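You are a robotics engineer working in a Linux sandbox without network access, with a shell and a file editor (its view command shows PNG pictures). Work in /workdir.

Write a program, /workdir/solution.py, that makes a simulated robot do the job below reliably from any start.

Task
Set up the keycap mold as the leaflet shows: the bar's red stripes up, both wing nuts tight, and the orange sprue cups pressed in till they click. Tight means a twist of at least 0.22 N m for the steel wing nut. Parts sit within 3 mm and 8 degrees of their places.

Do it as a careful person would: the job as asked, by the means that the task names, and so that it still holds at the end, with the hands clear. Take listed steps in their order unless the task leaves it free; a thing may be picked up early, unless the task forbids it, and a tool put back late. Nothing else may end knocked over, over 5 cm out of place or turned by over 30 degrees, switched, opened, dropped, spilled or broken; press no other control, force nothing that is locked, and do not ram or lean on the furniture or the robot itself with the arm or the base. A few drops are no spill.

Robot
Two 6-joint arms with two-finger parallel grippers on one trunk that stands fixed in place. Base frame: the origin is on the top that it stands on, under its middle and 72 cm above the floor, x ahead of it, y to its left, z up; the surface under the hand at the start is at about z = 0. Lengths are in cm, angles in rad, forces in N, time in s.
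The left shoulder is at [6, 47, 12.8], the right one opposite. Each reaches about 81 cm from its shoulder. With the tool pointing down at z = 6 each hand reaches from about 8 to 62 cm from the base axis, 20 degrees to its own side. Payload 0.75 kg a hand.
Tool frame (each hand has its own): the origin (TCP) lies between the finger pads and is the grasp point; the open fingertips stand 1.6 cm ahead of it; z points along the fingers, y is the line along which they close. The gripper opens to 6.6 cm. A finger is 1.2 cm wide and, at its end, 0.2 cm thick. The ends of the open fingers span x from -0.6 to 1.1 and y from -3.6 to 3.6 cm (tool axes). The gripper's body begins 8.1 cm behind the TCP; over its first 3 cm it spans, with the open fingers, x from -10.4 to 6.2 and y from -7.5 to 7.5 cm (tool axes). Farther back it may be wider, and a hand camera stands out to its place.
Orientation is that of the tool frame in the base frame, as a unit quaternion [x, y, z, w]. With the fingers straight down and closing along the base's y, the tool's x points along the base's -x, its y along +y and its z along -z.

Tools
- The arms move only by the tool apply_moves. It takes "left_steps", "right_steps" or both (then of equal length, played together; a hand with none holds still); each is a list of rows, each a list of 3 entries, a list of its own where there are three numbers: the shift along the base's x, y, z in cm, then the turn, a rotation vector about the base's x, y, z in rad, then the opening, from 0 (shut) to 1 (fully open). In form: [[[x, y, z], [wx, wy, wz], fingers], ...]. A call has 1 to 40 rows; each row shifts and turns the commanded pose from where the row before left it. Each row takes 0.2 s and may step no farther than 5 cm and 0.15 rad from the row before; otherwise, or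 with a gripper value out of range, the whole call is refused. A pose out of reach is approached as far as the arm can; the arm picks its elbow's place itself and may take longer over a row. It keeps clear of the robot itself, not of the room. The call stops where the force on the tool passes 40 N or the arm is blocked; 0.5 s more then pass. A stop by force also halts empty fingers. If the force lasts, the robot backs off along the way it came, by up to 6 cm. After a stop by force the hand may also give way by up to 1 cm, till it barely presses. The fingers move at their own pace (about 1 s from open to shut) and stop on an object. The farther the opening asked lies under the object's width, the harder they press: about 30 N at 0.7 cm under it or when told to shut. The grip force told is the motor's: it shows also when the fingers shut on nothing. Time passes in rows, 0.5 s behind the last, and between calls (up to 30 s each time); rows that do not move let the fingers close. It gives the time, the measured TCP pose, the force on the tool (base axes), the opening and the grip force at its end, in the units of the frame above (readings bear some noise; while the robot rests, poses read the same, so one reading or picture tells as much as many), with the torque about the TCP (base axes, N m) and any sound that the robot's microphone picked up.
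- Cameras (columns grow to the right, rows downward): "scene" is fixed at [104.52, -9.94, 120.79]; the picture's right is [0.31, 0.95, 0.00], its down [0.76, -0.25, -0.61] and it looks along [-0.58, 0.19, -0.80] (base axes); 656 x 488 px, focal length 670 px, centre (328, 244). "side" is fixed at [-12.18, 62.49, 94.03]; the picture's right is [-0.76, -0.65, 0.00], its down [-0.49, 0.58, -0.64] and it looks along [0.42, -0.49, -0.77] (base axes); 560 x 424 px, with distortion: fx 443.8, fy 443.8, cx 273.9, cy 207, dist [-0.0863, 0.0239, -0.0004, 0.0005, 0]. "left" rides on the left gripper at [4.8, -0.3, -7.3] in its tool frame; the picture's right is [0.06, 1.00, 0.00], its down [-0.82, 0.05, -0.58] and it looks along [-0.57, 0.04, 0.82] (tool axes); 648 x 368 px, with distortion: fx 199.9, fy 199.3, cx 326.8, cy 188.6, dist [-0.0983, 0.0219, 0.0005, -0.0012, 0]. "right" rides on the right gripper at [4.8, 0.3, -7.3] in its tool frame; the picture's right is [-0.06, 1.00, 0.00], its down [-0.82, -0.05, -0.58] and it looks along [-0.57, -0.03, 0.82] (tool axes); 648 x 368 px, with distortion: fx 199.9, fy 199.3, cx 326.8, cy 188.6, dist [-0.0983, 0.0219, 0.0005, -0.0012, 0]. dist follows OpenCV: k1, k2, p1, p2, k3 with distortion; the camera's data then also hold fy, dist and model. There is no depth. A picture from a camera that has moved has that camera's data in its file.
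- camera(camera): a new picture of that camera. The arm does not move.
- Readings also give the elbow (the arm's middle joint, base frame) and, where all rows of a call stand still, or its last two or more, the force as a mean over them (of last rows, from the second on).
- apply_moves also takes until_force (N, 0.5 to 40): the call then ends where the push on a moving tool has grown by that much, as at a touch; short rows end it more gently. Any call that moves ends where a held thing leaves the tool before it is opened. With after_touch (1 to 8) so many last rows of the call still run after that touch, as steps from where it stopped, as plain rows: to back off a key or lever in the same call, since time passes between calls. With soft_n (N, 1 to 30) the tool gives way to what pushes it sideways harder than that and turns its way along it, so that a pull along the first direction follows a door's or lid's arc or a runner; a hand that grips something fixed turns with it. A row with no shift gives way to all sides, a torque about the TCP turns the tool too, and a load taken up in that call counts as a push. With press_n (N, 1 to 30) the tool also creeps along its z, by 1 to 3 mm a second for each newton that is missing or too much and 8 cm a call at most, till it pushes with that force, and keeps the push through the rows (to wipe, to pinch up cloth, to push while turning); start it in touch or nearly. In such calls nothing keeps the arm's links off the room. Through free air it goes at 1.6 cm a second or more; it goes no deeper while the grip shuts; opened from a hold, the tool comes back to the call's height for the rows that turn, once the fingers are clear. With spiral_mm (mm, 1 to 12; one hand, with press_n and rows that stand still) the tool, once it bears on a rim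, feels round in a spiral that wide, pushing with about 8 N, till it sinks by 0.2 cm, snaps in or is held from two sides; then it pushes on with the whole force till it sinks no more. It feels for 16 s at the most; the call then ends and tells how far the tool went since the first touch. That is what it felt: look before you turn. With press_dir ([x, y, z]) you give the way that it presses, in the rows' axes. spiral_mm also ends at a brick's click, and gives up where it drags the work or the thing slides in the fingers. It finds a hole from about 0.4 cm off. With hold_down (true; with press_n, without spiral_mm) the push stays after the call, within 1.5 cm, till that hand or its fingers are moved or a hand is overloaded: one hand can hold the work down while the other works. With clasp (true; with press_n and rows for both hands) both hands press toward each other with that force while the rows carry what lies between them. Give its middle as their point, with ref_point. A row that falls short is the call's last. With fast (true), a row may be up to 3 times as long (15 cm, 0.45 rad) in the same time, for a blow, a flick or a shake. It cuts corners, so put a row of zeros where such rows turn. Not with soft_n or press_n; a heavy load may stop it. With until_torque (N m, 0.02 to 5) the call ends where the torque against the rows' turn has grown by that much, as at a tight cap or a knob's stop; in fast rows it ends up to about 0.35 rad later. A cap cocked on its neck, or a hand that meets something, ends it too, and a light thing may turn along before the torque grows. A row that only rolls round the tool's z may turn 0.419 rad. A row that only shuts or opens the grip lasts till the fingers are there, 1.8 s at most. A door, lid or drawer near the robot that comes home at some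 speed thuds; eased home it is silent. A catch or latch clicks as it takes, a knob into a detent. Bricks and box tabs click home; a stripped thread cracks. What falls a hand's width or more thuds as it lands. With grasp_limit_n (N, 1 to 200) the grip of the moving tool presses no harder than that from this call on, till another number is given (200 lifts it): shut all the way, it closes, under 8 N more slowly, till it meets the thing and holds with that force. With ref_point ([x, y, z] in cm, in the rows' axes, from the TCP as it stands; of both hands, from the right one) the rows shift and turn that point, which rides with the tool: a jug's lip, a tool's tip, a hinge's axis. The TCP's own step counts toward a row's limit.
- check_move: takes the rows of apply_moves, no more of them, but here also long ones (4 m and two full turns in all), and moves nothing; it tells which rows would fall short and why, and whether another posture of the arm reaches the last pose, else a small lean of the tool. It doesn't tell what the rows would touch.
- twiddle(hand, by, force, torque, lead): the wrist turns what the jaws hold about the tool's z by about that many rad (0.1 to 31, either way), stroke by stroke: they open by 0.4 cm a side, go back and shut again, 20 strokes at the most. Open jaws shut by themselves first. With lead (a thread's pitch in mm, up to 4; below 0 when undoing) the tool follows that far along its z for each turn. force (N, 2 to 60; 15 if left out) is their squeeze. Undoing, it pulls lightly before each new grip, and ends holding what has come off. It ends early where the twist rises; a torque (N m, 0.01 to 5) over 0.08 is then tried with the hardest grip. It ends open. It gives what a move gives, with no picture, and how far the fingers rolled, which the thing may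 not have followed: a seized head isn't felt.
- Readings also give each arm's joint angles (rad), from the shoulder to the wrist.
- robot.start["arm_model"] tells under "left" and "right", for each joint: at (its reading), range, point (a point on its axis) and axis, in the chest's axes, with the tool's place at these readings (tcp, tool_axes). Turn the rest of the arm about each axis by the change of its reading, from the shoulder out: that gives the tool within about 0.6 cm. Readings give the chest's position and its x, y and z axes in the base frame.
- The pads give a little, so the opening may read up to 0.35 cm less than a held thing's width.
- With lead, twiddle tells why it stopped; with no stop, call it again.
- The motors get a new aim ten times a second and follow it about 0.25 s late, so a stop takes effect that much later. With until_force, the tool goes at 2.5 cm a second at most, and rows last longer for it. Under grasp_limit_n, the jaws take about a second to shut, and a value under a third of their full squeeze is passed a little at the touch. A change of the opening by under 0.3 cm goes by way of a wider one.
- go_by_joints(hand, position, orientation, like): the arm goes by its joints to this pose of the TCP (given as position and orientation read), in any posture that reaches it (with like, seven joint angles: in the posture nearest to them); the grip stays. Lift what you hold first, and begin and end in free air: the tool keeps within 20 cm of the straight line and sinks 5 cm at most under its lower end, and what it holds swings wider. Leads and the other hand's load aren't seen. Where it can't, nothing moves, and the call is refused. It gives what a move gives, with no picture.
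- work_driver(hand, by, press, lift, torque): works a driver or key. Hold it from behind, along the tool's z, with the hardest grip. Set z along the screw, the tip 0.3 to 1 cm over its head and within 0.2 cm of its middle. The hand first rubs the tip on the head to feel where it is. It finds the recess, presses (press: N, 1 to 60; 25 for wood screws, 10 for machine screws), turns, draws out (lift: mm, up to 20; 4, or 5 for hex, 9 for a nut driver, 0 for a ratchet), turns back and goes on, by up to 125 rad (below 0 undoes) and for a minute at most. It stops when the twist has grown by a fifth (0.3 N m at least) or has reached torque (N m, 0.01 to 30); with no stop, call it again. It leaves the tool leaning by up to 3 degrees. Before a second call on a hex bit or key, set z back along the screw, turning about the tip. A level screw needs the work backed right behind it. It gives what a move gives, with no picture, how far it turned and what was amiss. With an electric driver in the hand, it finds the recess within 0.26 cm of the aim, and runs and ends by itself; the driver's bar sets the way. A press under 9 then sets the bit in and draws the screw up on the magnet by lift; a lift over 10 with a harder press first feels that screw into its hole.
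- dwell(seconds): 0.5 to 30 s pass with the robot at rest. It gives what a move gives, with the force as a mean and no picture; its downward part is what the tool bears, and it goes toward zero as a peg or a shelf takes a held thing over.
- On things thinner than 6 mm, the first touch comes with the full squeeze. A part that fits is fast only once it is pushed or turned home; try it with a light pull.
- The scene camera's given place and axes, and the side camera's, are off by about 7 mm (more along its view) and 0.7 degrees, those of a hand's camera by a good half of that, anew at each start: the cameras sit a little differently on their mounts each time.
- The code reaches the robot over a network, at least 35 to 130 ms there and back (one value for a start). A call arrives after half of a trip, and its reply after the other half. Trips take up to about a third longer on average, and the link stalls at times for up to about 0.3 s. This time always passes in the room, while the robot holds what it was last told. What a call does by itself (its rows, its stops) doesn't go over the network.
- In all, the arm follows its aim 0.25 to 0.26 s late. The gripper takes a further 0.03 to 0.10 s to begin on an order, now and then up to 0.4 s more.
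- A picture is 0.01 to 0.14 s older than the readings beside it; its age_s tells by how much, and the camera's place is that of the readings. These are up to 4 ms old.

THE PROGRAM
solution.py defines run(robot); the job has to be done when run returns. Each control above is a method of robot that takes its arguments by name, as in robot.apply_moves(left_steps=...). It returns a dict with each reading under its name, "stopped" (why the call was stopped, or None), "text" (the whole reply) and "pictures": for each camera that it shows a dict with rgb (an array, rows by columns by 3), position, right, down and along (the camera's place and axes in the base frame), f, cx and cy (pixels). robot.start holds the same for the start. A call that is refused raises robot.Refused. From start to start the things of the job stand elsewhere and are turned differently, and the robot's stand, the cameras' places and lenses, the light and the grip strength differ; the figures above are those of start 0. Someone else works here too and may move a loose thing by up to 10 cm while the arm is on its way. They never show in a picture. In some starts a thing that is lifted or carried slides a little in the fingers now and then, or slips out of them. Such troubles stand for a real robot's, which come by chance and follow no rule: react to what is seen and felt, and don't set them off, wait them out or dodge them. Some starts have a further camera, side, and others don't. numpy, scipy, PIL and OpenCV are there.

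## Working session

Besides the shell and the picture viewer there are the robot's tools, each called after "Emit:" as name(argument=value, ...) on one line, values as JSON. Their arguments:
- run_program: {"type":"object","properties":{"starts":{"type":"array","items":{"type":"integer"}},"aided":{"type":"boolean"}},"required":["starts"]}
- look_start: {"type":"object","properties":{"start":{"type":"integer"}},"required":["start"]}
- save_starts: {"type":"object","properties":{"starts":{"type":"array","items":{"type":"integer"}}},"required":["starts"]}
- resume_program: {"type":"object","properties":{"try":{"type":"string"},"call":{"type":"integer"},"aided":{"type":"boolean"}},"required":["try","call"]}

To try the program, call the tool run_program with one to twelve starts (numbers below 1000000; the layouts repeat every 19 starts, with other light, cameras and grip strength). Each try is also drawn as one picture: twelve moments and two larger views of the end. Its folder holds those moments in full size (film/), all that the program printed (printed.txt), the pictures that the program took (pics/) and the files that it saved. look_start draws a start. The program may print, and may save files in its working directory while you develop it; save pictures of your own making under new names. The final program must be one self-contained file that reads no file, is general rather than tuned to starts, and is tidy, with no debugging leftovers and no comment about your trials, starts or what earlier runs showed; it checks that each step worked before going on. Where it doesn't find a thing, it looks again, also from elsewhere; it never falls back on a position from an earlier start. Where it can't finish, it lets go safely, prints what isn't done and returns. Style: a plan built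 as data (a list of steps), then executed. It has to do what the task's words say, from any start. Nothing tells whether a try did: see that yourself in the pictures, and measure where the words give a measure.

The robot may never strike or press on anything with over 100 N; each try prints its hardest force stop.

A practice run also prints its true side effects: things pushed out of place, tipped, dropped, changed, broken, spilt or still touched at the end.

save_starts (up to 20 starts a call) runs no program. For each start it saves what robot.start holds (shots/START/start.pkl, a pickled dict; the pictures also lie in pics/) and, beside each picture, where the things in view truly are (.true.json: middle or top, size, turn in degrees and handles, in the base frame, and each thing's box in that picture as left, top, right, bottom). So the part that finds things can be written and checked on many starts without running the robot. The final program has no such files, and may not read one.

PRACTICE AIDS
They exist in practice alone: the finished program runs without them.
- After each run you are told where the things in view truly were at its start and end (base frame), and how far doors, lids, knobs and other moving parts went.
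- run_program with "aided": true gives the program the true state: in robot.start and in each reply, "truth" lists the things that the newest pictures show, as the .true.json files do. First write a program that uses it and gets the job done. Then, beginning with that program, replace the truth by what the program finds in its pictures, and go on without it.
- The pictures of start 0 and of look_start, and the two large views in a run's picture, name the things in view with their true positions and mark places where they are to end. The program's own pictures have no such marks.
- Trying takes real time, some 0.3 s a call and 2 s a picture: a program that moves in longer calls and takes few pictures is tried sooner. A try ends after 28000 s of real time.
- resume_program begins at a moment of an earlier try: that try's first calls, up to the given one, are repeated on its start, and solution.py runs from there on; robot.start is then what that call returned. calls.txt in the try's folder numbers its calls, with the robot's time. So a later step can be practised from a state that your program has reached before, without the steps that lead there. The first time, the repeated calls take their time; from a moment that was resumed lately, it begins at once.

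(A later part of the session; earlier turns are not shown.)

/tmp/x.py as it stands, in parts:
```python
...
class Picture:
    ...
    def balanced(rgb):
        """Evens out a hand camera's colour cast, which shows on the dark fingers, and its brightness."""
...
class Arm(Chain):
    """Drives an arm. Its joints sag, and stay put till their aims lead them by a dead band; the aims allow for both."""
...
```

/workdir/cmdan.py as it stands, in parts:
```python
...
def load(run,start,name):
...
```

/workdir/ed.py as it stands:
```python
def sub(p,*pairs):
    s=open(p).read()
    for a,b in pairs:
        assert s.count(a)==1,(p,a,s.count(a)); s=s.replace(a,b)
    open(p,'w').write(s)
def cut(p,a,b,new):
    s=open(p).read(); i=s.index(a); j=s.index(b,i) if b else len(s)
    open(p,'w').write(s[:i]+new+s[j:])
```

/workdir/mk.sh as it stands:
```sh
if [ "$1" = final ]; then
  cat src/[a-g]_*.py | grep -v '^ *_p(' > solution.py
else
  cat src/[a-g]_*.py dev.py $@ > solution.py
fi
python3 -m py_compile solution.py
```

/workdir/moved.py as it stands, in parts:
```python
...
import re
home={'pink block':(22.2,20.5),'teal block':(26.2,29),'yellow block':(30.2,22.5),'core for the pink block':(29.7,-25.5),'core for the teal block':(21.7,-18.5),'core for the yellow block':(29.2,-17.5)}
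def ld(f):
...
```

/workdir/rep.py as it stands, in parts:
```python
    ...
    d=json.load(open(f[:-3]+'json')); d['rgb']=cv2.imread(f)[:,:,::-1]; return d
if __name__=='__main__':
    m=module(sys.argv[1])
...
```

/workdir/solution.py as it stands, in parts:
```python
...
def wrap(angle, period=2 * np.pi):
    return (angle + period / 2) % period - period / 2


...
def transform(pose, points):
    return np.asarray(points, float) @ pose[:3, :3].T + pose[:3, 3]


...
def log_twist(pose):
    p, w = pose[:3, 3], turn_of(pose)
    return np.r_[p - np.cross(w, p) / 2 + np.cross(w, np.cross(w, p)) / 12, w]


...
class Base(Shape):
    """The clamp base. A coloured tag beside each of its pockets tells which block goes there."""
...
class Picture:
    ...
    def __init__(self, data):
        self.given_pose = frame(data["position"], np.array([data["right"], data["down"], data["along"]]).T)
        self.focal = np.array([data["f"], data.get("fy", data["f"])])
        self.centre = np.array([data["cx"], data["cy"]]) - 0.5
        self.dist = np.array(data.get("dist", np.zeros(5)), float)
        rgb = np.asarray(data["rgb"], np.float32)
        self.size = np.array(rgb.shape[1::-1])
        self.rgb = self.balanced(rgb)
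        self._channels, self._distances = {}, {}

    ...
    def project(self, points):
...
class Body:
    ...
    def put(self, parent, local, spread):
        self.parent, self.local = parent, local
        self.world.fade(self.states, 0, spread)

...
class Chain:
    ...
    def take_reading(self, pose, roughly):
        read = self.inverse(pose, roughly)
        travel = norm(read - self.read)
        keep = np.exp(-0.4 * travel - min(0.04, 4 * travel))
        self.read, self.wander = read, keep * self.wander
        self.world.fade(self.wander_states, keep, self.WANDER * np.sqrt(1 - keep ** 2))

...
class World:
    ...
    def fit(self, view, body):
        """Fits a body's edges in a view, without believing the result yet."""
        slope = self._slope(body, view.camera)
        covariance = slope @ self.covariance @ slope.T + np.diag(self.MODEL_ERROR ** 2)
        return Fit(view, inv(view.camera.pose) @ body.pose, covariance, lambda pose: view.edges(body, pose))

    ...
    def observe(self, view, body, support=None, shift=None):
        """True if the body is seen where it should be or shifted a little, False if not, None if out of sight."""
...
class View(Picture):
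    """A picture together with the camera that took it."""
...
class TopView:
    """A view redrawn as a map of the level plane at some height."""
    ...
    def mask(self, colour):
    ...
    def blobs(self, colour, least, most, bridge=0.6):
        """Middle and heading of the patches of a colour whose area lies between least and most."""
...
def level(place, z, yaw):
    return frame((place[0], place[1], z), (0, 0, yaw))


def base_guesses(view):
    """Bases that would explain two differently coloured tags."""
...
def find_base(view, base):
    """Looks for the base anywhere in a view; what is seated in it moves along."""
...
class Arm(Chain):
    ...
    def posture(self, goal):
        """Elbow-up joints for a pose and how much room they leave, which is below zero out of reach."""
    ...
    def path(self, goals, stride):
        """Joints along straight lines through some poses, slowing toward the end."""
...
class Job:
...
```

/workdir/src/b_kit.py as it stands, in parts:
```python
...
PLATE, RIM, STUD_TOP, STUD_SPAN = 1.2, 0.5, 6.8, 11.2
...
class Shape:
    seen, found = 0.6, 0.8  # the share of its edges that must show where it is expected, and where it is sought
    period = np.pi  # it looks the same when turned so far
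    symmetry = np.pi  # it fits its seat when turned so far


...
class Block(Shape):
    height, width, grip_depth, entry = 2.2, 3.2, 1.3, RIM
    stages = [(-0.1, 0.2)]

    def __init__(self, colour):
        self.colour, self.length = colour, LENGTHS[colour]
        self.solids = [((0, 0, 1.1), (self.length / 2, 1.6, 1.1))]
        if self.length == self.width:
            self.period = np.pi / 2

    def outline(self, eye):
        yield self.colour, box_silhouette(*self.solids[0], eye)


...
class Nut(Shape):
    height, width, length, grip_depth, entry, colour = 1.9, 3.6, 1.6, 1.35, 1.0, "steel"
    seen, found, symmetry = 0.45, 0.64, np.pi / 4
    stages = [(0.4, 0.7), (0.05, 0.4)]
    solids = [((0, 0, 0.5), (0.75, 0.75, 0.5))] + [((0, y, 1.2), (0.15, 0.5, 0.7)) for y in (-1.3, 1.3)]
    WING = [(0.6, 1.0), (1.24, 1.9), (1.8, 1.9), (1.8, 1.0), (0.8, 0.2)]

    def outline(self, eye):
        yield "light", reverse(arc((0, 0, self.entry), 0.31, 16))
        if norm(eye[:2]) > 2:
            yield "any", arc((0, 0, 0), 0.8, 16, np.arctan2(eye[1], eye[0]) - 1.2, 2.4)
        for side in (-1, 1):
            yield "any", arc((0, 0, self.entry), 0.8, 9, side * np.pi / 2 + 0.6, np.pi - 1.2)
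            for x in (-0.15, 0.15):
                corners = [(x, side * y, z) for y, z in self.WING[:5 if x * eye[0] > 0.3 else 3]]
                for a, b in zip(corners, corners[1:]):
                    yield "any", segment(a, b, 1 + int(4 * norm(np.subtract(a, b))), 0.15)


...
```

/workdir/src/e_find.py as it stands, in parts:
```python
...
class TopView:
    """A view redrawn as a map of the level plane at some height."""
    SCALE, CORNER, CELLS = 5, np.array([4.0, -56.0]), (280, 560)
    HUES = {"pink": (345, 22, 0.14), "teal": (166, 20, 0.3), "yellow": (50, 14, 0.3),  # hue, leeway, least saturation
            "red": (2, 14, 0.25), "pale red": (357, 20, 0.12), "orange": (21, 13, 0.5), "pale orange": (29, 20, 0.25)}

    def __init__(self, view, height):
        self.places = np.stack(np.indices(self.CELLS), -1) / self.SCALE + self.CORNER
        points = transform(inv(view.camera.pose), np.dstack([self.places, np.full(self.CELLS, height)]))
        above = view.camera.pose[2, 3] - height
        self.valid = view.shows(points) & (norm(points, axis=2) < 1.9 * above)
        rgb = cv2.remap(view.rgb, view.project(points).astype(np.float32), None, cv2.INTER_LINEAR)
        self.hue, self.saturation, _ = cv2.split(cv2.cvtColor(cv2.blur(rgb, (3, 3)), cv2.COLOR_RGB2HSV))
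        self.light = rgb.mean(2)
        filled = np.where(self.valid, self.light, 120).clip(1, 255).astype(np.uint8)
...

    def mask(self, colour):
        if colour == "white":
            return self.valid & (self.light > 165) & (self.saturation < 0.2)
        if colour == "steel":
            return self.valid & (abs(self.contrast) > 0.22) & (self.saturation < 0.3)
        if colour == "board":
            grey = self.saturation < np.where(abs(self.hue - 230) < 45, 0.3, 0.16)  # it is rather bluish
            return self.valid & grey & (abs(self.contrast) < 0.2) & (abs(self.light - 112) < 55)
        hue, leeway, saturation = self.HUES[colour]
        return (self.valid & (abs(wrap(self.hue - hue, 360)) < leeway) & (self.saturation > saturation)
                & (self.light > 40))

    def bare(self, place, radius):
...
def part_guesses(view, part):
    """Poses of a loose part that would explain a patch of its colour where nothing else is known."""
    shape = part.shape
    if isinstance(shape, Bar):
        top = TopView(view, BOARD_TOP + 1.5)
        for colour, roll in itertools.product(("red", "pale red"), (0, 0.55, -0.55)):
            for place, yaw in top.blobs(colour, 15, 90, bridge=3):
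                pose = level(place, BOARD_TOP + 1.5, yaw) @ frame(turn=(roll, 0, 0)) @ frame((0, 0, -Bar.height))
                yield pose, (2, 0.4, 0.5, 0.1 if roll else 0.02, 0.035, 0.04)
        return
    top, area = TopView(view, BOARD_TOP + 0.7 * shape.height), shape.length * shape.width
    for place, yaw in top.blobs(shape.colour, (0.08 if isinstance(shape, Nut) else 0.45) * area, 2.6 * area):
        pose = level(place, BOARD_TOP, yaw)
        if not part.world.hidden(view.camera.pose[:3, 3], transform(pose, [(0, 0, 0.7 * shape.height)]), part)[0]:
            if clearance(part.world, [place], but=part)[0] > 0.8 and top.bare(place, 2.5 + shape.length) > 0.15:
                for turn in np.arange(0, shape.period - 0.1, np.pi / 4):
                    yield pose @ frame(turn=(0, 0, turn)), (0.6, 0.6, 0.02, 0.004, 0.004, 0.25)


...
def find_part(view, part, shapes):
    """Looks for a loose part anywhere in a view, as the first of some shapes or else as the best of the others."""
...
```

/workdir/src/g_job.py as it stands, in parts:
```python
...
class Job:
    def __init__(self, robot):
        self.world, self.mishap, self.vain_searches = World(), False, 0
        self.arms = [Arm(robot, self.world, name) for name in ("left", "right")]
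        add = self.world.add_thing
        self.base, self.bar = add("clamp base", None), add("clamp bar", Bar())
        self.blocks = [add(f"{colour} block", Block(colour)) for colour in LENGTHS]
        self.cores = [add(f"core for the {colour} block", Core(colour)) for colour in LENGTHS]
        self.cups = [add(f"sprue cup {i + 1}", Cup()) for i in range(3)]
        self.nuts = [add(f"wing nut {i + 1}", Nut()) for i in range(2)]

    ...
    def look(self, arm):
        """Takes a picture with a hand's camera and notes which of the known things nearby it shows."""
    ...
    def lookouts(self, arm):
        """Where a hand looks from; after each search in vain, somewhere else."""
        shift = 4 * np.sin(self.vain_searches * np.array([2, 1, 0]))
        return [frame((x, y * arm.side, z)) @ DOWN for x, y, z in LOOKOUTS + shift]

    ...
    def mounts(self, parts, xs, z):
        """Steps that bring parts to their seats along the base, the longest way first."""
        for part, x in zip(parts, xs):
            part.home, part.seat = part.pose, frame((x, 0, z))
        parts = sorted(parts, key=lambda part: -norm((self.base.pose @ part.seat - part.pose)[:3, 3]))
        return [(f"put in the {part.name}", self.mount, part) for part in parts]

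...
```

```bash
cd /workdir && cat > rb.py <<'E'
import pickle,json,cv2,sys,glob,numpy as np
import solution as S
from numpy.linalg import inv
np.set_printoptions(precision=3,suppress=True,linewidth=200)
class R: pass
def pic(f):
    d=json.load(open(f[:-4]+'.json')); d['rgb']=cv2.imread(f)[:,:,::-1]; return d
r=R(); r.start=pickle.load(open('shots/81/start.pkl','rb'))
job=S.Job(r); arm=job.arms[0]; mount=arm.camera.local.copy()
for f in sorted(glob.glob('runs/046_start81/pics/*_left.png'))[1:11]:
    v=S.View(pic(f),arm.camera)
    tool=v.given_pose@inv(mount)
    arm.take_reading(tool,arm.posture(tool)[0])
    ff=job.world.fit(v,arm); ok=job.world.observe(v,arm,.75)
    print(f[-12:],'fingers',round(ff.support,2),round(ff.surprise,1),ok,S.log_twist(inv(mount)@arm.camera.local))
    if not job.base.known:
        top=S.TopView(v,S.BOARD_TOP+S.PLATE)
        print('  tags',[(c,p.round(1)) for c in S.LENGTHS for p,_ in top.blobs(c,.8,8,bridge=0)])
        for shape,pose in S.base_guesses(v):
            job.base.shape=shape; job.base.put(None,pose,(1.0,1.0,.01,.001,.001,.08)); fit=job.world.fit(v,job.base)
            print('   ',list(shape.stations),pose[:2,3],fit.count,round(fit.support,2),round(fit.surprise,1))
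        job.base.shape=job.base.local=None
    print('  found',S.find_base(v,job.base),arm.error)
E
python3 rb.py
```

```text
002_left.png fingers 1.0 1.6 True [-0.125 -0.144 -0.569 -0.002  0.003 -0.001]
  tags [('pink', array([21.5, 17.1])), ('pink', array([21.3, 19. ])), ('pink', array([56.7, 30.6])), ('pink', array([57.2, 28.4])), ('yellow', array([28.3, 20.2])), ('yellow', array([29.4, 21.6])), ('teal', array([24.9, -0.2]))]
    ['pink', 'yellow', 'teal'] [27.681 17.262] 242 0.15 3.2
    ['yellow', 'pink', 'teal'] [21.927 21.99 ] 287 0.13 3.9
    ['teal', 'pink', 'yellow'] [21.761 16.287] 262 0.21 3.4
    ['teal', 'yellow', 'pink'] [27.847 22.965] 249 0.13 2.9
  found False [0. 0. 0. 0. 0. 0.]
004_left.png fingers 1.0 0.5 True [-0.138 -0.151 -0.571 -0.003  0.004 -0.002]
  tags [('pink', array([26. ,  5.4])), ('pink', array([55.8, 31.7])), ('yellow', array([30.4, 23.3])), ('yellow', array([55.5, 39.1])), ('yellow', array([56.3, 26.6]))]
    ['pink', 'yellow', 'teal'] [53.567 25.504] 257 0.32 3.5
    ['yellow', 'pink', 'teal'] [58.539 32.806] 271 0.35 2.0
    ['teal', 'pink', 'yellow'] [53.035 31.48 ] 235 0.29 2.8
    ['teal', 'yellow', 'pink'] [59.071 26.83 ] 288 0.31 4.3
  found False [0. 0. 0. 0. 0. 0.]
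007_left.png fingers 1.0 0.3 True [-0.147 -0.154 -0.572 -0.003  0.005 -0.002]
  tags [('pink', array([21.7, 20. ])), ('pink', array([22.7, 18.9])), ('yellow', array([29.1, 22.3])), ('yellow', array([31.1, 21.6])), ('teal', array([26.4, -0.8]))]
  found False [0. 0. 0. 0. 0. 0.]
009_left.png fingers 1.0 0.3 True [-0.153 -0.155 -0.571 -0.003  0.005 -0.002]
  tags [('yellow', array([29.5, 18.6])), ('yellow', array([29.2, 21.2]))]
  found False [0. 0. 0. 0. 0. 0.]
012_left.png fingers 0.93 0.7 True [-0.154 -0.153 -0.58  -0.003  0.005 -0.002]
  tags [('pink', array([20.2, 17.8])), ('pink', array([20.7, 19.6])), ('yellow', array([26.7, 20.9])), ('yellow', array([28. , 22.6])), ('teal', array([24.2,  0.4]))]
    ['pink', 'yellow', 'teal'] [27.179 18.121] 144 0.39 2.4
    ['yellow', 'pink', 'teal'] [20.209 22.347] 248 0.14 1.8
    ['teal', 'pink', 'yellow'] [21.314 16.857] 213 0.16 1.9
    ['teal', 'yellow', 'pink'] [26.075 23.611] 183 0.21 2.5
  found False [0. 0. 0. 0. 0. 0.]
014_left.png fingers 1.0 0.3 True [-0.156 -0.156 -0.578 -0.004  0.006 -0.002]
  tags [('pink', array([55.7, 29.6])), ('pink', array([56.9, 41.7])), ('yellow', array([55.4, 37. ]))]
    ['pink', 'yellow', 'teal'] [52.413 36.844] 288 0.41 4.5
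    ['yellow', 'pink', 'teal'] [59.954 41.88 ] 288 0.32 3.7
    ['teal', 'pink', 'yellow'] [54.28  42.547] 241 0.41 4.0
    ['teal', 'yellow', 'pink'] [58.087 36.178] 288 0.28 3.3
  found False [0. 0. 0. 0. 0. 0.]
017_left.png fingers 1.0 0.2 True [-0.159 -0.157 -0.576 -0.004  0.006 -0.002]
  tags [('pink', array([20. ,  7.4])), ('pink', array([22.4,  6.2])), ('pink', array([27.2,  5.4])), ('pink', array([59.3, 29.7])), ('yellow', array([59.1, 37.2])), ('teal', array([27.6, -0.3]))]
    ['pink', 'yellow', 'teal'] [22.174  1.195] 229 0.18 3.2
    ['pink', 'teal', 'yellow'] [24.855 -0.754] 136 0.54 4.0
    ['yellow', 'pink', 'teal'] [24.418  5.23 ] 178 0.4 3.1
    ['yellow', 'teal', 'pink'] [30.426 -0.146] 140 0.95 2.2
    ['teal', 'pink', 'yellow'] [29.988  5.838] 241 0.61 2.3
    ['teal', 'yellow', 'pink'] [25.411  5.887] 239 0.14 1.2
  found False [0. 0. 0. 0. 0. 0.]
019_left.png fingers 1.0 0.3 True [-0.163 -0.16  -0.575 -0.004  0.006 -0.002]
  tags []
  found False [0. 0. 0. 0. 0. 0.]
024_left.png fingers 1.0 0.2 True [-0.165 -0.16  -0.574 -0.004  0.006 -0.002]
  tags [('pink', array([22.1, 17. ])), ('pink', array([21.6, 18.9])), ('pink', array([54.2, 32.3])), ('pink', array([56.9, 29.9])), ('yellow', array([28.7, 20.1])), ('yellow', array([29.8, 21.4])), ('teal', array([25.2, -0.5]))]
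  found False [0. 0. 0. 0. 0. 0.]
029_left.png fingers 0.96 0.5 True [-0.166 -0.16  -0.576 -0.004  0.007 -0.002]
  tags [('pink', array([20.2,  5.9])), ('pink', array([21.9, 17. ])), ('pink', array([21.5, 18.9])), ('pink', array([25. ,  5.8])), ('pink', array([57.1, 27.9])), ('yellow', array([25.6, -6.9])), ('yellow', array([28.7, 20. ])), ('yellow', array([29.7, 21.4])), ('teal', array([25.2, -0.5]))]
    ['pink', 'yellow', 'teal'] [28.39  -6.669] 286 0.67 2.4
    ['pink', 'teal', 'yellow'] [19.963 -0.697] 279 0.16 2.3
    ['pink', 'teal', 'yellow'] [22.499 -0.301] 288 0.75 3.3
    ['pink', 'teal', 'yellow'] [22.358 -0.24 ] 288 0.75 3.3
    ['pink', 'teal', 'yellow'] [22.371 -0.695] 288 0.75 3.5
    ['yellow', 'pink', 'teal'] [22.226  5.758] 275 0.36 3.4
    ['yellow', 'teal', 'pink'] [25.848 -0.243] 288 1.0 4.2
    ['yellow', 'teal', 'pink'] [28.124 -0.739] 288 1.0 2.2
    ['yellow', 'teal', 'pink'] [27.983 -0.683] 288 1.0 2.1
    ['yellow', 'teal', 'pink'] [27.964 -0.443] 288 1.0 2.0
    ['teal', 'pink', 'yellow'] [27.832  5.555] 288 0.66 1.6
    ['teal', 'yellow', 'pink'] [22.778 -6.681] 286 0.5 3.4
  found True [ 0.003  0.01  -0.002 -0.007  0.027  0.006]
```

```bash
cd /workdir && cat > rb2.py <<'E'
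import pickle,json,cv2,sys,glob,os,numpy as np,itertools
import solution as S
from numpy.linalg import inv
from multiprocessing import Pool
np.set_printoptions(precision=2,suppress=True,linewidth=200)
class R: pass
def pic(f):
    d=json.load(open(f[:-4]+'.json')); d['rgb']=cv2.imread(f)[:,:,::-1]; return d
START=pickle.load(open('shots/81/start.pkl','rb'))
def setup(f,side):
    r=R(); r.start=START
    job=S.Job(r); arm=job.arms[side=='right']; mount=arm.camera.local.copy()
    v=S.View(pic(f),arm.camera); tool=v.given_pose@inv(mount)
    arm.take_reading(tool,arm.posture(tool)[0]); job.world.observe(v,arm,.75)
    return job,arm,v
def files():
    seen={}
    for d in sorted(glob.glob('runs/0[3-4]*_start*')):
        if int(d[5:8])<31 or 38<=int(d[5:8])<=44: continue
        for side in('left','right'):
            fs=sorted(glob.glob(d+'/pics/*_%s.png'%side))
            if len(fs)>1 and int(os.path.basename(fs[1])[:3])<8 and json.load(open(fs[1][:-4]+'.json'))['position'][2]>26: seen[d.split('start')[1],side]=fs[1]
    return [(f,k[1]) for k,f in seen.items()]
def one(a):
    job,arm,v=setup(*a); found=S.find_base(v,job.base)
    if not found:
        job.base.shape=S.Base(['yellow','teal','pink']); job.base.put(None,S.level((27.2,1.5),.9,np.pi/2),(1,1,.01,.001,.001,.08))
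        if not job.world.observe(v,job.base,.85): return a[0],found,None
    top=S.TopView(v,S.BOARD_TOP+S.PLATE); out=[]
    for c,x in job.base.shape.stations.items():
        p=S.transform(job.base.pose,(x,2.8,1.2)); i,j=((p[:2]-top.CORNER)*5).round().astype(int)
        near=np.linalg.norm(top.places-p[:2],axis=2)<1.8
        raw=pic(a[0])['rgb'][tuple(v.project(S.transform(inv(v.camera.pose),p)).round().astype(int)[::-1])]
        out.append((top.hue[i,j],top.saturation[i,j],top.light[i,j],top.mask(c)[near].sum()/25,*raw))
    return a[0],found,np.array(out)
if __name__=='__main__':
    res=Pool(8).map(one,files()); print(len(res),'found',sum(r[1] for r in res))
    for r in res:
        if not r[1]: print(r)
    A=np.array([r[2] for r in res if r[2] is not None]); A[:,2,0]=S.wrap(A[:,2,0]-345,360)+345
    for k,c in enumerate(('yellow','teal','pink')):
        print(c); print(np.percentile(A[:,k],[0,2,5,50,95,98,100],axis=0)[:,:4].T)
E
nproc; OMP_NUM_THREADS=1 python3 rb2.py
```

```text
2
77 found 72
('runs/037_start54/pics/004_right.png', False, array([[ 66.76,   0.28, 190.39,   0.  , 255.  , 255.  , 171.  ],
       [181.22,   0.38, 187.4 ,   1.2 , 162.  , 255.  , 241.  ],
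       [265.52,   0.08, 210.16,   0.  , 255.  , 239.  , 243.  ]]))
('runs/037_start61/pics/004_right.png', False, array([[ 80.48,   0.29, 184.74,   0.  , 253.  , 252.  , 164.  ],
       [189.32,   0.38, 193.13,   0.08, 179.  , 251.  , 252.  ],
       [211.81,   0.16, 211.21,   0.  , 255.  , 248.  , 251.  ]]))
('runs/046_start81/pics/002_left.png', False, array([[ 76.59,   0.34, 183.15,   0.  , 254.  , 254.  , 142.  ],
       [177.06,   0.51, 165.85,   2.4 , 123.  , 240.  , 210.  ],
       [299.66,   0.1 , 189.47,   0.6 , 255.  , 208.  , 210.  ]]))
('runs/046_start83/pics/005_right.png', False, array([[ 66.12,   0.39, 187.73,   0.56, 255.  , 255.  , 144.  ],
       [175.8 ,   0.43, 183.76,   1.8 , 144.  , 254.  , 230.  ],
       [310.64,   0.11, 201.91,   0.  , 255.  , 217.  , 223.  ]]))
('runs/046_start86/pics/005_right.png', False, array([[ 62.88,   0.32, 200.35,   0.64, 231.  , 238.  , 152.  ],
       [178.  ,   0.39, 186.48,   1.2 , 134.  , 228.  , 215.  ],
       [322.4 ,   0.12, 207.93,   0.  , 228.  , 203.  , 212.  ]]))
yellow
[[ 46.44  49.51  50.05  55.48  66.25  71.49  80.48]
 [  0.28   0.31   0.34   0.51   0.59   0.61   0.64]
 [174.55 177.35 180.3  195.51 206.51 208.43 210.47]
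 [  0.     0.     0.53   2.64   3.18   3.4    3.64]]
teal
[[168.18 169.26 170.54 174.04 178.29 180.07 189.32]
 [  0.38   0.38   0.39   0.5    0.55   0.55   0.56]
 [151.24 152.99 157.19 169.59 186.96 189.65 193.13]
 [  0.08   1.2    1.38   2.44   2.96   2.98   3.04]]
pink
[[211.81 283.27 315.94 344.43 352.25 352.99 354.23]
 [  0.08   0.09   0.11   0.25   0.32   0.34   0.34]
 [188.   189.33 190.3  203.3  216.46 217.72 221.91]
 [  0.     0.     0.     3.16   3.88   3.9    4.2 ]]
```

```bash
cd /workdir && cat > rb3.py <<'E'
from rb2 import *
G=[]
for f,side in files():
    rgb=np.float32(pic(f)['rgb']); b=S.Picture.balanced(rgb); G.append((rgb.sum((0,1))/b.sum((0,1)),f))
A=np.array([g for g,_ in G]); m=A.mean(1)
print('exposure',np.percentile(m,[0,5,25,50,75,95,100]))
print('R/B',np.percentile(A[:,0]/A[:,2],[0,5,25,50,75,95,100]))
print('G/RB',np.percentile(A[:,1]/np.sqrt(A[:,2]*A[:,0]),[0,5,25,50,75,95,100]))
for g,f in sorted(G,key=lambda a:-a[0].max())[:10]: print(g,f)
for g,f in sorted(G,key=lambda a:a[0].mean())[:4]: print(g,f)
E
python3 rb3.py
```

```text
exposure [0.84 0.87 0.96 1.02 1.09 1.18 1.21]
R/B [0.77 0.91 0.98 1.03 1.09 1.15 1.23]
G/RB [0.96 0.98 0.99 1.   1.01 1.03 1.04]
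[1.33 1.19 1.1 ] runs/037_start61/pics/004_right.png
[1.3  1.17 1.06] runs/046_start81/pics/002_left.png
[1.09 1.18 1.3 ] runs/046_start89/pics/002_left.png
[1.27 1.22 1.12] runs/037_start54/pics/002_left.png
[1.11 1.17 1.25] runs/046_start80/pics/002_left.png
[1.25 1.21 1.11] runs/037_start61/pics/002_left.png
[1.23 1.19 1.11] runs/037_start54/pics/004_right.png
[1.21 1.16 1.08] runs/046_start83/pics/005_right.png
[1.13 1.12 1.19] runs/046_start85/pics/002_left.png
[1.18 1.15 1.14] runs/037_start59/pics/004_right.png
[0.81 0.83 0.88] runs/045_start69/pics/002_left.png
[0.93 0.83 0.81] runs/046_start82/pics/005_right.png
[0.94 0.88 0.79] runs/037_start58/pics/002_left.png
[0.92 0.89 0.8 ] runs/045_start66/pics/005_right.png
```

```bash
cd /workdir && cat > rb4.py <<'E'
from rb2 import *
from collections import Counter
T={'asis':None,'warm+':(1.45,1.24,1.05),'cool+':(1.06,1.24,1.45),'warm-':(.9,.77,.65),'cool-':(.66,.77,.9)}
TRUE={'pink block':[(22.2,20.5)],'teal block':[(26.2,29)],'yellow block':[(30.2,22.5)],'core for the pink block':[(29.7,-25.5)],'core for the teal block':[(21.7,-18.5)],'core for the yellow block':[(29.2,-17.5)],'clamp bar':[(18.7,1.5)],'clamp base':[(27.2,1.5)],'wing nut':[(38.2,24.5),(38.2,31.5)],'sprue cup':[(38.2,-22.5),(38.2,-27.8),(38.2,-33.1)]}
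def go(a):
    d,t=a; r=R(); r.start=START; job=S.Job(r); mounts=[x.camera.local.copy() for x in job.arms]; gains={}; first=None
    for f in sorted(glob.glob(d+'/pics/0*_[lr]*.png'))[2:]:
        p=pic(f)
        if p['position'][2]<21: break
        k=int('right' in f); arm=job.arms[k]; rgb=np.float32(p['rgb'])
        if T[t]:
            if k not in gains: gains[k]=np.array(T[t])/(rgb.sum((0,1))/S.Picture.balanced(rgb).sum((0,1)))
            p['rgb']=np.clip(rgb*gains[k],0,255).round()
        v=S.View(p,arm.camera); tool=v.given_pose@inv(mounts[k]); arm.take_reading(tool,arm.posture(tool)[0]); arm.look=lambda:v
        job.world.observe(v,arm,.75)
        if not job.base.known:
            ok=S.find_base(v,job.base); first=ok if first is None else first
            if not ok:
                job.base.shape=S.Base(['yellow','teal','pink']); job.base.put(None,S.level((27.2,1.5),.9,np.pi/2),(1,1,.01,.001,.001,.08))
        job.look(arm)
        for part in job.world.things:
            if not part.known: S.find_part(v,part,[part.shape])
    bad=[]
    for p in job.world.things:
        if not p.known: bad.append(p.name)
        elif min(np.hypot(*(p.pose[:2,3]-q)) for q in TRUE[p.name.rstrip(' 123')])>2.5: bad.append('WRONG '+p.name)
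    if list(job.base.shape.stations)!=['yellow','teal','pink']: bad.append('WRONG order')
    return bad+['BASE']*(not first)
if __name__=='__main__':
    ds=sorted(glob.glob('runs/04[56]_start*'))[::int(sys.argv[1])]
    for t in sys.argv[2:] or T:
        res=Pool(2).map(go,[(d,t) for d in ds]); print(t,len(ds),dict(Counter(sum(res,[]))),flush=True)
E
time OMP_NUM_THREADS=1 python3 rb4.py 1
```

```text
asis 24 {'BASE': 1}
warm+ 24 {'core for the pink block': 10, 'core for the yellow block': 10, 'core for the teal block': 18, 'BASE': 18, 'sprue cup 2': 2, 'sprue cup 3': 2, 'pink block': 2, 'wing nut 2': 1}
Still running in the background as job /tmp/bash_jobs.1000/d02f739e1b61 (pid 21291).
```

```bash
cat /tmp/bash_jobs.1000/d02f739e1b61/stdout
```

```text
asis 24 {'BASE': 1}
warm+ 24 {'core for the pink block': 10, 'core for the yellow block': 10, 'core for the teal block': 18, 'BASE': 18, 'sprue cup 2': 2, 'sprue cup 3': 2, 'pink block': 2, 'wing nut 2': 1}
cool+ 24 {'core for the teal block': 18, 'core for the pink block': 7, 'core for the yellow block': 6, 'wing nut 2': 2, 'BASE': 1}
warm- 24 {'WRONG sprue cup 3': 1}
cool- 24 {'BASE': 1}
```

```bash
cd /workdir && python3 - <<'E'
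from ed import *
sub('src/e_find.py',
 ('''    HUES = {"pink": (345, 22, 0.14), "teal": (166, 20, 0.3), "yellow": (50, 14, 0.3),  # hue, leeway, least saturation
            "red": (2, 14, 0.25), "pale red": (357, 20, 0.12), "orange": (21, 13, 0.5), "pale orange": (29, 20, 0.25)}
''','''    HUES = {"pink": (345, 22, 0.14), "teal": (166, 20, 0.3), "yellow": (50, 14, 0.3),  # hue, leeway, least saturation
            "red": (2, 14, 0.25), "pale red": (357, 20, 0.12), "orange": (21, 13, 0.5), "pale orange": (29, 20, 0.25)}
    IN_GLARE = {"pink": (325, 30, 0.12), "teal": (178, 22, 0.3), "yellow": (70, 28, 0.18), "orange": (27, 13, 0.45)}
'''),
 ('''(self.light > 165) & (self.saturation < 0.2)''','''(self.light > 165) & (self.saturation < np.where(self.mask("pink"), 0.2, 0.32))'''),
 ('''        hue, leeway, saturation = self.HUES[colour]
        return (self.valid & (abs(wrap(self.hue - hue, 360)) < leeway) & (self.saturation > saturation)
                & (self.light > 40))
''','''        mask = self.tinted(*self.HUES[colour]) & (self.light > 40)
        if colour in self.IN_GLARE:
            mask |= self.tinted(*self.IN_GLARE[colour]) & (self.light > 135)
        return mask
'''),
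 ('''    def mask(self, colour):''','''    def tinted(self, hue, leeway, saturation):
        return self.valid & (abs(wrap(self.hue - hue, 360)) < leeway) & (self.saturation > saturation)

    def mask(self, colour):'''))
sub('rb4.py',("bad.append('WRONG '+p.name)","bad.append('WRONG %s %s %s'%(p.name,d[-2:],p.pose[:2,3]))"),("['BASE']*","['BASE'+d[-2:]]*"))
E
sh mk.sh final; awk 'length>120' solution.py;  OMP_NUM_THREADS=1 python3 rb2.py; OMP_NUM_THREADS=1 python3 rb4.py 1 warm+ cool+ warm- cool- asis
```

```text
77 found 77
yellow
[[ 46.44  49.51  50.05  55.45  66.66  71.46  80.31]
 [  0.28   0.31   0.34   0.51   0.59   0.61   0.64]
 [174.54 177.35 180.28 194.91 206.48 208.43 210.65]
 [  1.84   1.96   2.14   2.68   3.18   3.4    3.64]]
teal
[[168.18 169.23 170.54 174.04 178.34 180.11 189.4 ]
 [  0.38   0.38   0.39   0.5    0.55   0.55   0.56]
 [151.24 152.99 157.24 169.59 187.18 189.64 191.47]
 [  1.2    1.2    1.46   2.44   2.96   2.98   3.08]]
pink
[[211.79 284.82 316.39 344.58 352.2  352.99 354.23]
 [  0.08   0.09   0.11   0.25   0.32   0.34   0.34]
 [188.58 189.95 190.32 203.3  216.57 219.18 221.91]
 [  0.     0.     0.48   3.16   3.88   3.9    4.2 ]]
warm+ 24 {'WRONG sprue cup 2 67 [ 40.71 -32.57]': 1, 'wing nut 2': 2, 'sprue cup 2': 3, 'sprue cup 3': 5, 'WRONG sprue cup 1 72 [ 40.68 -33.47]': 1, 'pink block': 2}
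cool+ 24 {'wing nut 2': 3}
Still running in the background as job /tmp/bash_jobs.1000/cfe052b595f1 (pid 21562).
```

```bash
tail -5 /tmp/bash_jobs.1000/cfe052b595f1/stdout
```

```text
warm+ 24 {'WRONG sprue cup 2 67 [ 40.71 -32.57]': 1, 'wing nut 2': 2, 'sprue cup 2': 3, 'sprue cup 3': 5, 'WRONG sprue cup 1 72 [ 40.68 -33.47]': 1, 'pink block': 2}
cool+ 24 {'wing nut 2': 3}
warm- 24 {}
cool- 24 {}
asis 24 {}
```

```bash
cd /workdir && python3 - <<'E'
from ed import *
sub('src/e_find.py',(', "orange": (27, 13, 0.45)}','}'))
sub('rb4.py',("if not p.known: bad.append(p.name)","if not p.known: bad.append(p.name+' @'+d[-2:]+' '+''.join(used))"),("gains={};","gains={}; used=[];"),("rgb=np.float32(p['rgb'])\n","rgb=np.float32(p['rgb']); used.append('lr'[k])\n"),
 ("        job.look(arm)\n","        job.look(arm)\n        if not v.seen.get(job.base) and used.count('lr'[k])==1: used.append('!')\n"))
E
sh mk.sh final; OMP_NUM_THREADS=1 python3 rb4.py 1 warm+ cool+
```

```text
warm+ 24 {'sprue cup 3 @67 lrlrlr': 1, 'wing nut 2 @67 lrlrlr': 1, 'WRONG sprue cup 1 72 [ 40.68 -33.47]': 1, 'wing nut 2 @77 lrlrlr': 1, 'sprue cup 2 @78 lrlrlr': 1, 'sprue cup 3 @78 lrlrlr': 1, 'pink block @79 lrlrlr': 1, 'sprue cup 2 @84 lrlrlr': 1, 'sprue cup 3 @84 lrlrlr': 1, 'wing nut 2 @84 lrlrlr': 1, 'pink block @86 lrlrlr': 1}
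cool+ 24 {'wing nut 2 @77 lrlrlr': 1, 'wing nut 2 @84 lrlrlr': 1}
```

```bash
cd /workdir && cat > rb5.py <<'E'
from rb4 import *
fp=S.find_part; cv=S.convincing; ims=[]; cur={}
def cv2_(view,shape,fit):
    r=cv(view,shape,fit)
    if cur['on']: cur['f'].append((round(fit.support,2),fit.count,round(fit.surprise,1),(view.camera.pose@fit.pose)[:2,3].round(1).tolist(),r))
    return r
def fp2(view,part,shapes):
    cur['on']=part.name==cur['name']; cur['f']=[]
    fp(view,part,shapes)
    if cur['on'] and view.camera.name[0]==cur['side']:
        print('  ',[(float(a),b,float(c),d,bool(e)) for a,b,c,d,e in sorted(cur['f'],reverse=True)[:3]])
        top=S.TopView(view,.9+.7*part.shape.height); m=top.mask(part.shape.colour)
        pts=S.transform(inv(view.camera.pose),np.dstack([top.places,np.full(top.CELLS,.9+.7*part.shape.height)]))
        rgb=cv2.remap(view.rgb,view.project(pts).astype('f'),None,1).clip(0,255).astype('uint8')[:,:,::-1]
        i,j=((np.array(cur['at'])-top.CORNER)*5).astype(int); s=np.s_[i-30:i+30,j-50:j+50]
        ims.append(cv2.resize(np.vstack([rgb[s],np.dstack([m[s]*255]*3).astype('uint8')]),None,fx=2.6,fy=2.6))
S.find_part=fp2; S.convincing=cv2_
for d,n,side,at in [('046_start78','sprue cup 3','r',(38,-28)),('046_start84','sprue cup 3','r',(38,-28)),('045_start72','sprue cup 1','r',(38,-28)),('046_start79','pink block','l',(22,20)),('046_start86','pink block','l',(22,20)),('046_start84','wing nut 2','l',(38,28))]:
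    print(d,n); cur.update(name=n,side=side,at=at); print(go(('runs/'+d,'warm+')))
while len(ims)%6: ims.append(ims[0]*0)
cv2.imwrite('chk047.png',np.vstack([np.hstack(ims[i:i+6]) for i in range(0,len(ims),6)]))
E
OMP_NUM_THREADS=1 python3 rb5.py
```

```text
046_start78 sprue cup 3
   []
   [(0.83, 30, 1.0, [39.7, -22.2], False)]
   [(0.77, 66, 1.0, [40.1, -27.6], False), (0.76, 66, 0.7, [39.9, -22.3], False)]
['sprue cup 2 @78 lrlrlr', 'sprue cup 3 @78 lrlrlr']
046_start84 sprue cup 3
   []
   []
   [(0.69, 65, 0.8, [36.8, -28.8], False), (0.68, 66, 1.8, [36.7, -34.0], False)]
['sprue cup 2 @84 lrlrlr', 'sprue cup 3 @84 lrlrlr', 'wing nut 2 @84 lrlrlr']
045_start72 sprue cup 1
   [(1.0, 45, 0.4, [41.2, -22.1], False)]
   [(0.96, 48, 0.4, [41.2, -22.3], False)]
   [(1.0, 66, 0.6, [40.4, -28.1], True), (1.0, 63, 0.5, [40.7, -33.5], True), (0.98, 66, 0.5, [40.2, -22.7], True)]
['WRONG sprue cup 1 72 [ 40.68 -33.47]']
046_start79 pink block
   []
   []
   []
['pink block @79 lrlrlr']
046_start86 pink block
   []
   []
   []
['pink block @86 lrlrlr']
046_start84 wing nut 2
   [(0.78, 46, 2.6, [38.4, 23.1], False), (0.65, 99, 4.6, [16.7, 7.9], False), (0.64, 44, 3.3, [36.5, -23.5], False)]
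   [(0.62, 24, 4.3, [14.3, 15.8], False), (0.52, 99, 1.4, [28.9, -24.0], False), (0.51, 73, 4.0, [22.5, -17.2], False)]
   [(0.66, 100, 2.4, [57.9, 25.6], False), (0.63, 91, 2.3, [58.0, 25.6], False), (0.62, 100, 2.3, [57.8, 25.6], False)]
['sprue cup 2 @84 lrlrlr', 'sprue cup 3 @84 lrlrlr', 'wing nut 2 @84 lrlrlr']
```

View /workdir/chk047.png

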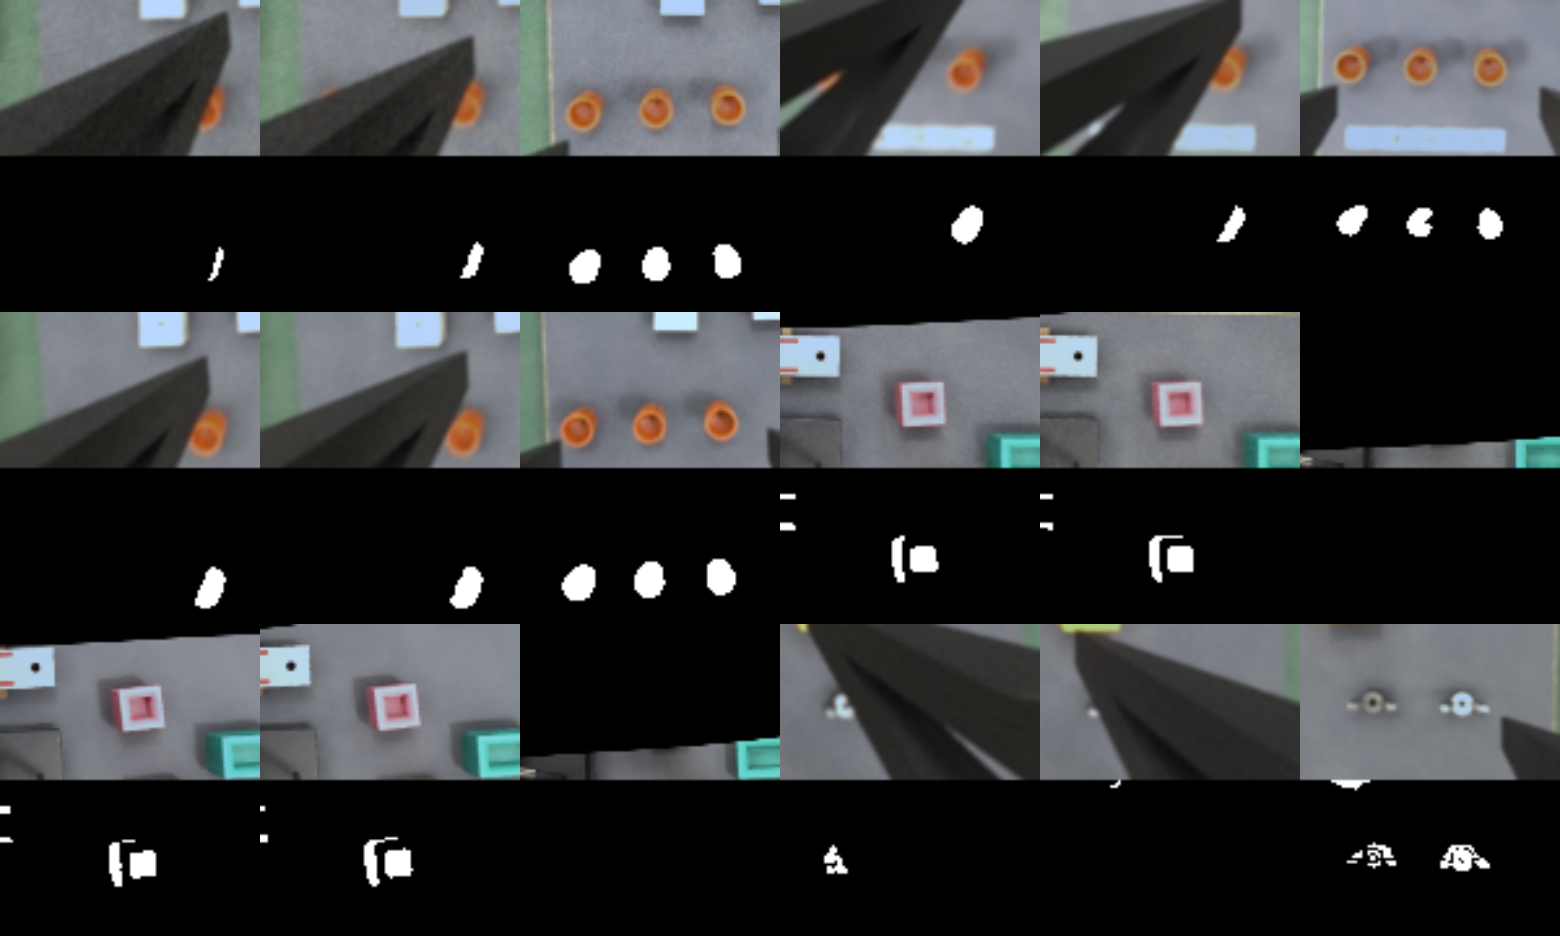

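```bash
cd /workdir && for s in 54 61 59 55; do echo start $s; for h in l r; do grep "look $h" runs/037_start$s/printed.txt | grep -o " pibl:[0-9!/]*" | head -22 | sed 's/ pibl://' | tr '\n' ' '; echo; done; done
python3 - <<'E'
from ed import *
sub('src/e_find.py',('else 0.45) * area','else 0.3) * area'))
sub('rb5.py',("('046_start78','sprue cup 3','r',(38,-28)),('046_start84','sprue cup 3','r',(38,-28)),('045_start72','sprue cup 1','r',(38,-28)),",""))
E
sh mk.sh final; OMP_NUM_THREADS=1 python3 rb5.py
```

```text
start 54
100 100 86 100 75 100 100 100 100 96 96 83 
83 
start 61
100 100 92 100 0! 77 100 97 100 97 100 90 
72 
start 59
100 93 84 100 77 100 100 100 100 96 90 
100 
start 55
100 100 100 100 100 100 100 100 91 100 
68 
046_start79 pink block
   [(0.89, 54, 1.6, [22.9, 20.8], True), (0.87, 54, 2.4, [22.9, 20.8], True)]
[]
046_start86 pink block
   [(0.8, 54, 2.7, [22.3, 20.6], False), (0.8, 54, 1.2, [22.3, 20.6], False)]
   [(0.81, 54, 3.0, [22.2, 20.3], True), (0.81, 54, 2.3, [22.2, 20.3], True), (0.81, 54, 1.2, [22.2, 20.3], True)]
[]
046_start84 wing nut 2
   [(0.78, 46, 2.6, [38.4, 23.1], False), (0.65, 99, 4.6, [16.7, 7.9], False), (0.64, 44, 3.3, [36.5, -23.5], False)]
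   [(0.62, 24, 4.3, [14.3, 15.8], False), (0.52, 99, 1.4, [28.9, -24.0], False), (0.51, 73, 4.0, [22.5, -17.2], False)]
   [(0.66, 100, 2.4, [57.9, 25.6], False), (0.63, 91, 2.3, [58.0, 25.6], False), (0.62, 100, 2.3, [57.8, 25.6], False)]
['sprue cup 2 @84 lrlrlr', 'sprue cup 3 @84 lrlrlr', 'wing nut 2 @84 lrlrlr']
```

```bash
cd /workdir && python3 - <<'E'
from ed import *
sub('src/e_find.py',('(0.08 if isinstance(shape, Nut) else 0.3) * area','shape.patch * area'))
sub('src/b_kit.py',
 ('''    period = np.pi  # it looks''','''    patch = 0.45  # the share of its area that must show in its colour
    period = np.pi  # it looks'''),
 ("    height, width, grip_depth, entry = 2.2, 3.2, 1.3, RIM","    height, width, grip_depth, entry, patch = 2.2, 3.2, 1.3, RIM, 0.3"),
 ("seen, found, symmetry = 0.45, 0.64, np.pi / 4","seen, found, patch, symmetry = 0.45, 0.64, 0.08, np.pi / 4"))
sub('src/g_job.py',("np.array([2, 1, 0])","np.array([2, 1, 5])"))
E
sh mk.sh final; python3 - <<'E'
from rb2 import *
r=R(); r.start=START; job=S.Job(r)
for k in range(9):
    job.vain_searches=k
    print(k,(4*np.sin(k*np.array([2,1,5]))).round(1),np.array([a.posture(l)[1] for a in job.arms for l in job.lookouts(a)]))
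E
grep -h -A12 '"keycap mold leaflet"' shots/81/pics/000_side.true.json | head -30 | tr -d ' \n' | cut -c1-2500 | grep -o '"name":"keycapmoldleaflet".\{0,260\}'
```

```text
0 [0. 0. 0.] [0.55 0.73 0.73 0.34 0.59 0.62 0.6  0.57 0.55 0.73 0.73 0.34 0.59 0.62 0.6  0.57]
1 [ 3.6  3.4 -3.8] [0.69 0.84 0.79 0.48 0.74 0.73 0.76 0.62 0.69 0.84 0.79 0.48 0.74 0.73 0.76 0.62]
2 [-3.   3.6 -2.2] [0.66 0.82 0.7  0.66 0.72 0.71 0.62 0.71 0.67 0.82 0.7  0.66 0.72 0.71 0.62 0.71]
3 [-1.1  0.6  2.6] [0.48 0.65 0.64 0.32 0.52 0.54 0.5  0.5  0.48 0.65 0.64 0.32 0.52 0.54 0.5  0.5 ]
4 [ 4.  -3.   3.7] [ 0.36  0.56  0.62 -1.    0.24  0.46  0.51  0.06  0.36  0.56  0.62 -1.    0.24  0.46  0.51  0.06]
5 [-2.2 -3.8 -0.5] [0.54 0.74 0.76 0.22 0.48 0.64 0.61 0.54 0.54 0.74 0.76 0.22 0.48 0.64 0.61 0.54]
6 [-2.1 -1.1 -4. ] [0.68 0.86 0.78 0.49 0.71 0.76 0.72 0.71 0.68 0.86 0.78 0.49 0.71 0.76 0.72 0.71]
7 [ 4.   2.6 -1.7] [0.61 0.77 0.8  0.36 0.66 0.65 0.68 0.52 0.61 0.77 0.8  0.36 0.66 0.65 0.68 0.52]
8 [-1.2  4.   3. ] [0.49 0.64 0.6  0.47 0.55 0.53 0.47 0.52 0.49 0.64 0.6  0.47 0.55 0.53 0.48 0.52]
"name":"keycapmoldleaflet","centre":[58.4,43.6,13.3],"size":[42.0,19.3,26.5],"yaw":-89.0,"tilt":0,"foot_top_z":[0.0,26.5],"box":[409,51,560,247]}]}
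```

```bash
cd /workdir && python3 - <<'E'
from ed import *
sub('src/g_job.py',("np.array([2, 1, 5])","np.array([2, 1, 0])"))
sub('rb4.py',(">2.5:",">3.2:"))
E
sh mk.sh final; awk 'length>120' solution.py; diff old/final045.py solution.py; OMP_NUM_THREADS=1 python3 rb4.py 1 asis warm+
```

```text
156a157
>     patch = 0.45  # the share of its area that must show in its colour
180c181
<     height, width, grip_depth, entry = 2.2, 3.2, 1.3, RIM
---
>     height, width, grip_depth, entry, patch = 2.2, 3.2, 1.3, RIM, 0.3
228c229
<     seen, found, symmetry = 0.45, 0.64, np.pi / 4
---
>     seen, found, patch, symmetry = 0.45, 0.64, 0.08, np.pi / 4
710a712
>     IN_GLARE = {"pink": (325, 30, 0.12), "teal": (178, 22, 0.3), "yellow": (70, 28, 0.18)}
722a725,727
>     def tinted(self, hue, leeway, saturation):
>         return self.valid & (abs(wrap(self.hue - hue, 360)) < leeway) & (self.saturation > saturation)
> 
725c730
<             return self.valid & (self.light > 165) & (self.saturation < 0.2)
---
>             return self.valid & (self.light > 165) & (self.saturation < np.where(self.mask("pink"), 0.2, 0.32))
731,733c736,739
<         hue, leeway, saturation = self.HUES[colour]
<         return (self.valid & (abs(wrap(self.hue - hue, 360)) < leeway) & (self.saturation > saturation)
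<                 & (self.light > 40))
---
>         mask = self.tinted(*self.HUES[colour]) & (self.light > 40)
>         if colour in self.IN_GLARE:
>             mask |= self.tinted(*self.IN_GLARE[colour]) & (self.light > 135)
>         return mask
779c785
<     for place, yaw in top.blobs(shape.colour, (0.08 if isinstance(shape, Nut) else 0.45) * area, 2.6 * area):
---
>     for place, yaw in top.blobs(shape.colour, shape.patch * area, 2.6 * area):
asis 24 {}
warm+ 24 {'sprue cup 3 @67 lrlrlr': 1, 'wing nut 2 @77 lrlrlr': 1, 'sprue cup 1 @78 lrlrlr': 1, 'sprue cup 2 @78 lrlrlr': 1, 'sprue cup 3 @78 lrlrlr': 1, 'sprue cup 2 @84 lrlrlr': 1, 'sprue cup 3 @84 lrlrlr': 1, 'wing nut 2 @84 lrlrlr': 1, 'sprue cup 3 @88 lrlrlr': 1}
```

```bash
cd /workdir && cat > exp8.py <<'E'

# experiment: overexpose the hand cameras with a warm cast
_GAIN = {}
def _look_glare(self):
    data = dict(self.robot.camera(camera=self.name)["pictures"][self.name]); rgb = np.float32(data['rgb'])
    if self.name not in _GAIN:
        _GAIN[self.name] = np.array((1.45, 1.24, 1.05)) / (rgb.sum((0, 1)) / Picture.balanced(rgb).sum((0, 1)))
    data['rgb'] = np.clip(rgb * _GAIN[self.name], 0, 255).round()
    return View(data, self.camera)
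Arm.look = _look_glare
E
cat src/[a-g]_*.py > old/s047.py; sh mk.sh exp8.py; cat tro.sh
```

```text
for d in runs/$1_start*; do echo "## $d: $(grep -h 'Trying to\|Not done\|is set up\|LOST\|heard\|Error\|Trouble:' $d/printed.txt | sed 's/; the commanded pose.*//; s/Trying to [^:]*: //; s/   >> //; s/ apply_moves {.heard.://; s/<run_path>.//' | cut -c1-170 | uniq -c | sed 's/^ *1 //; s/^ *//' | tr '\n' '|')"; done
```

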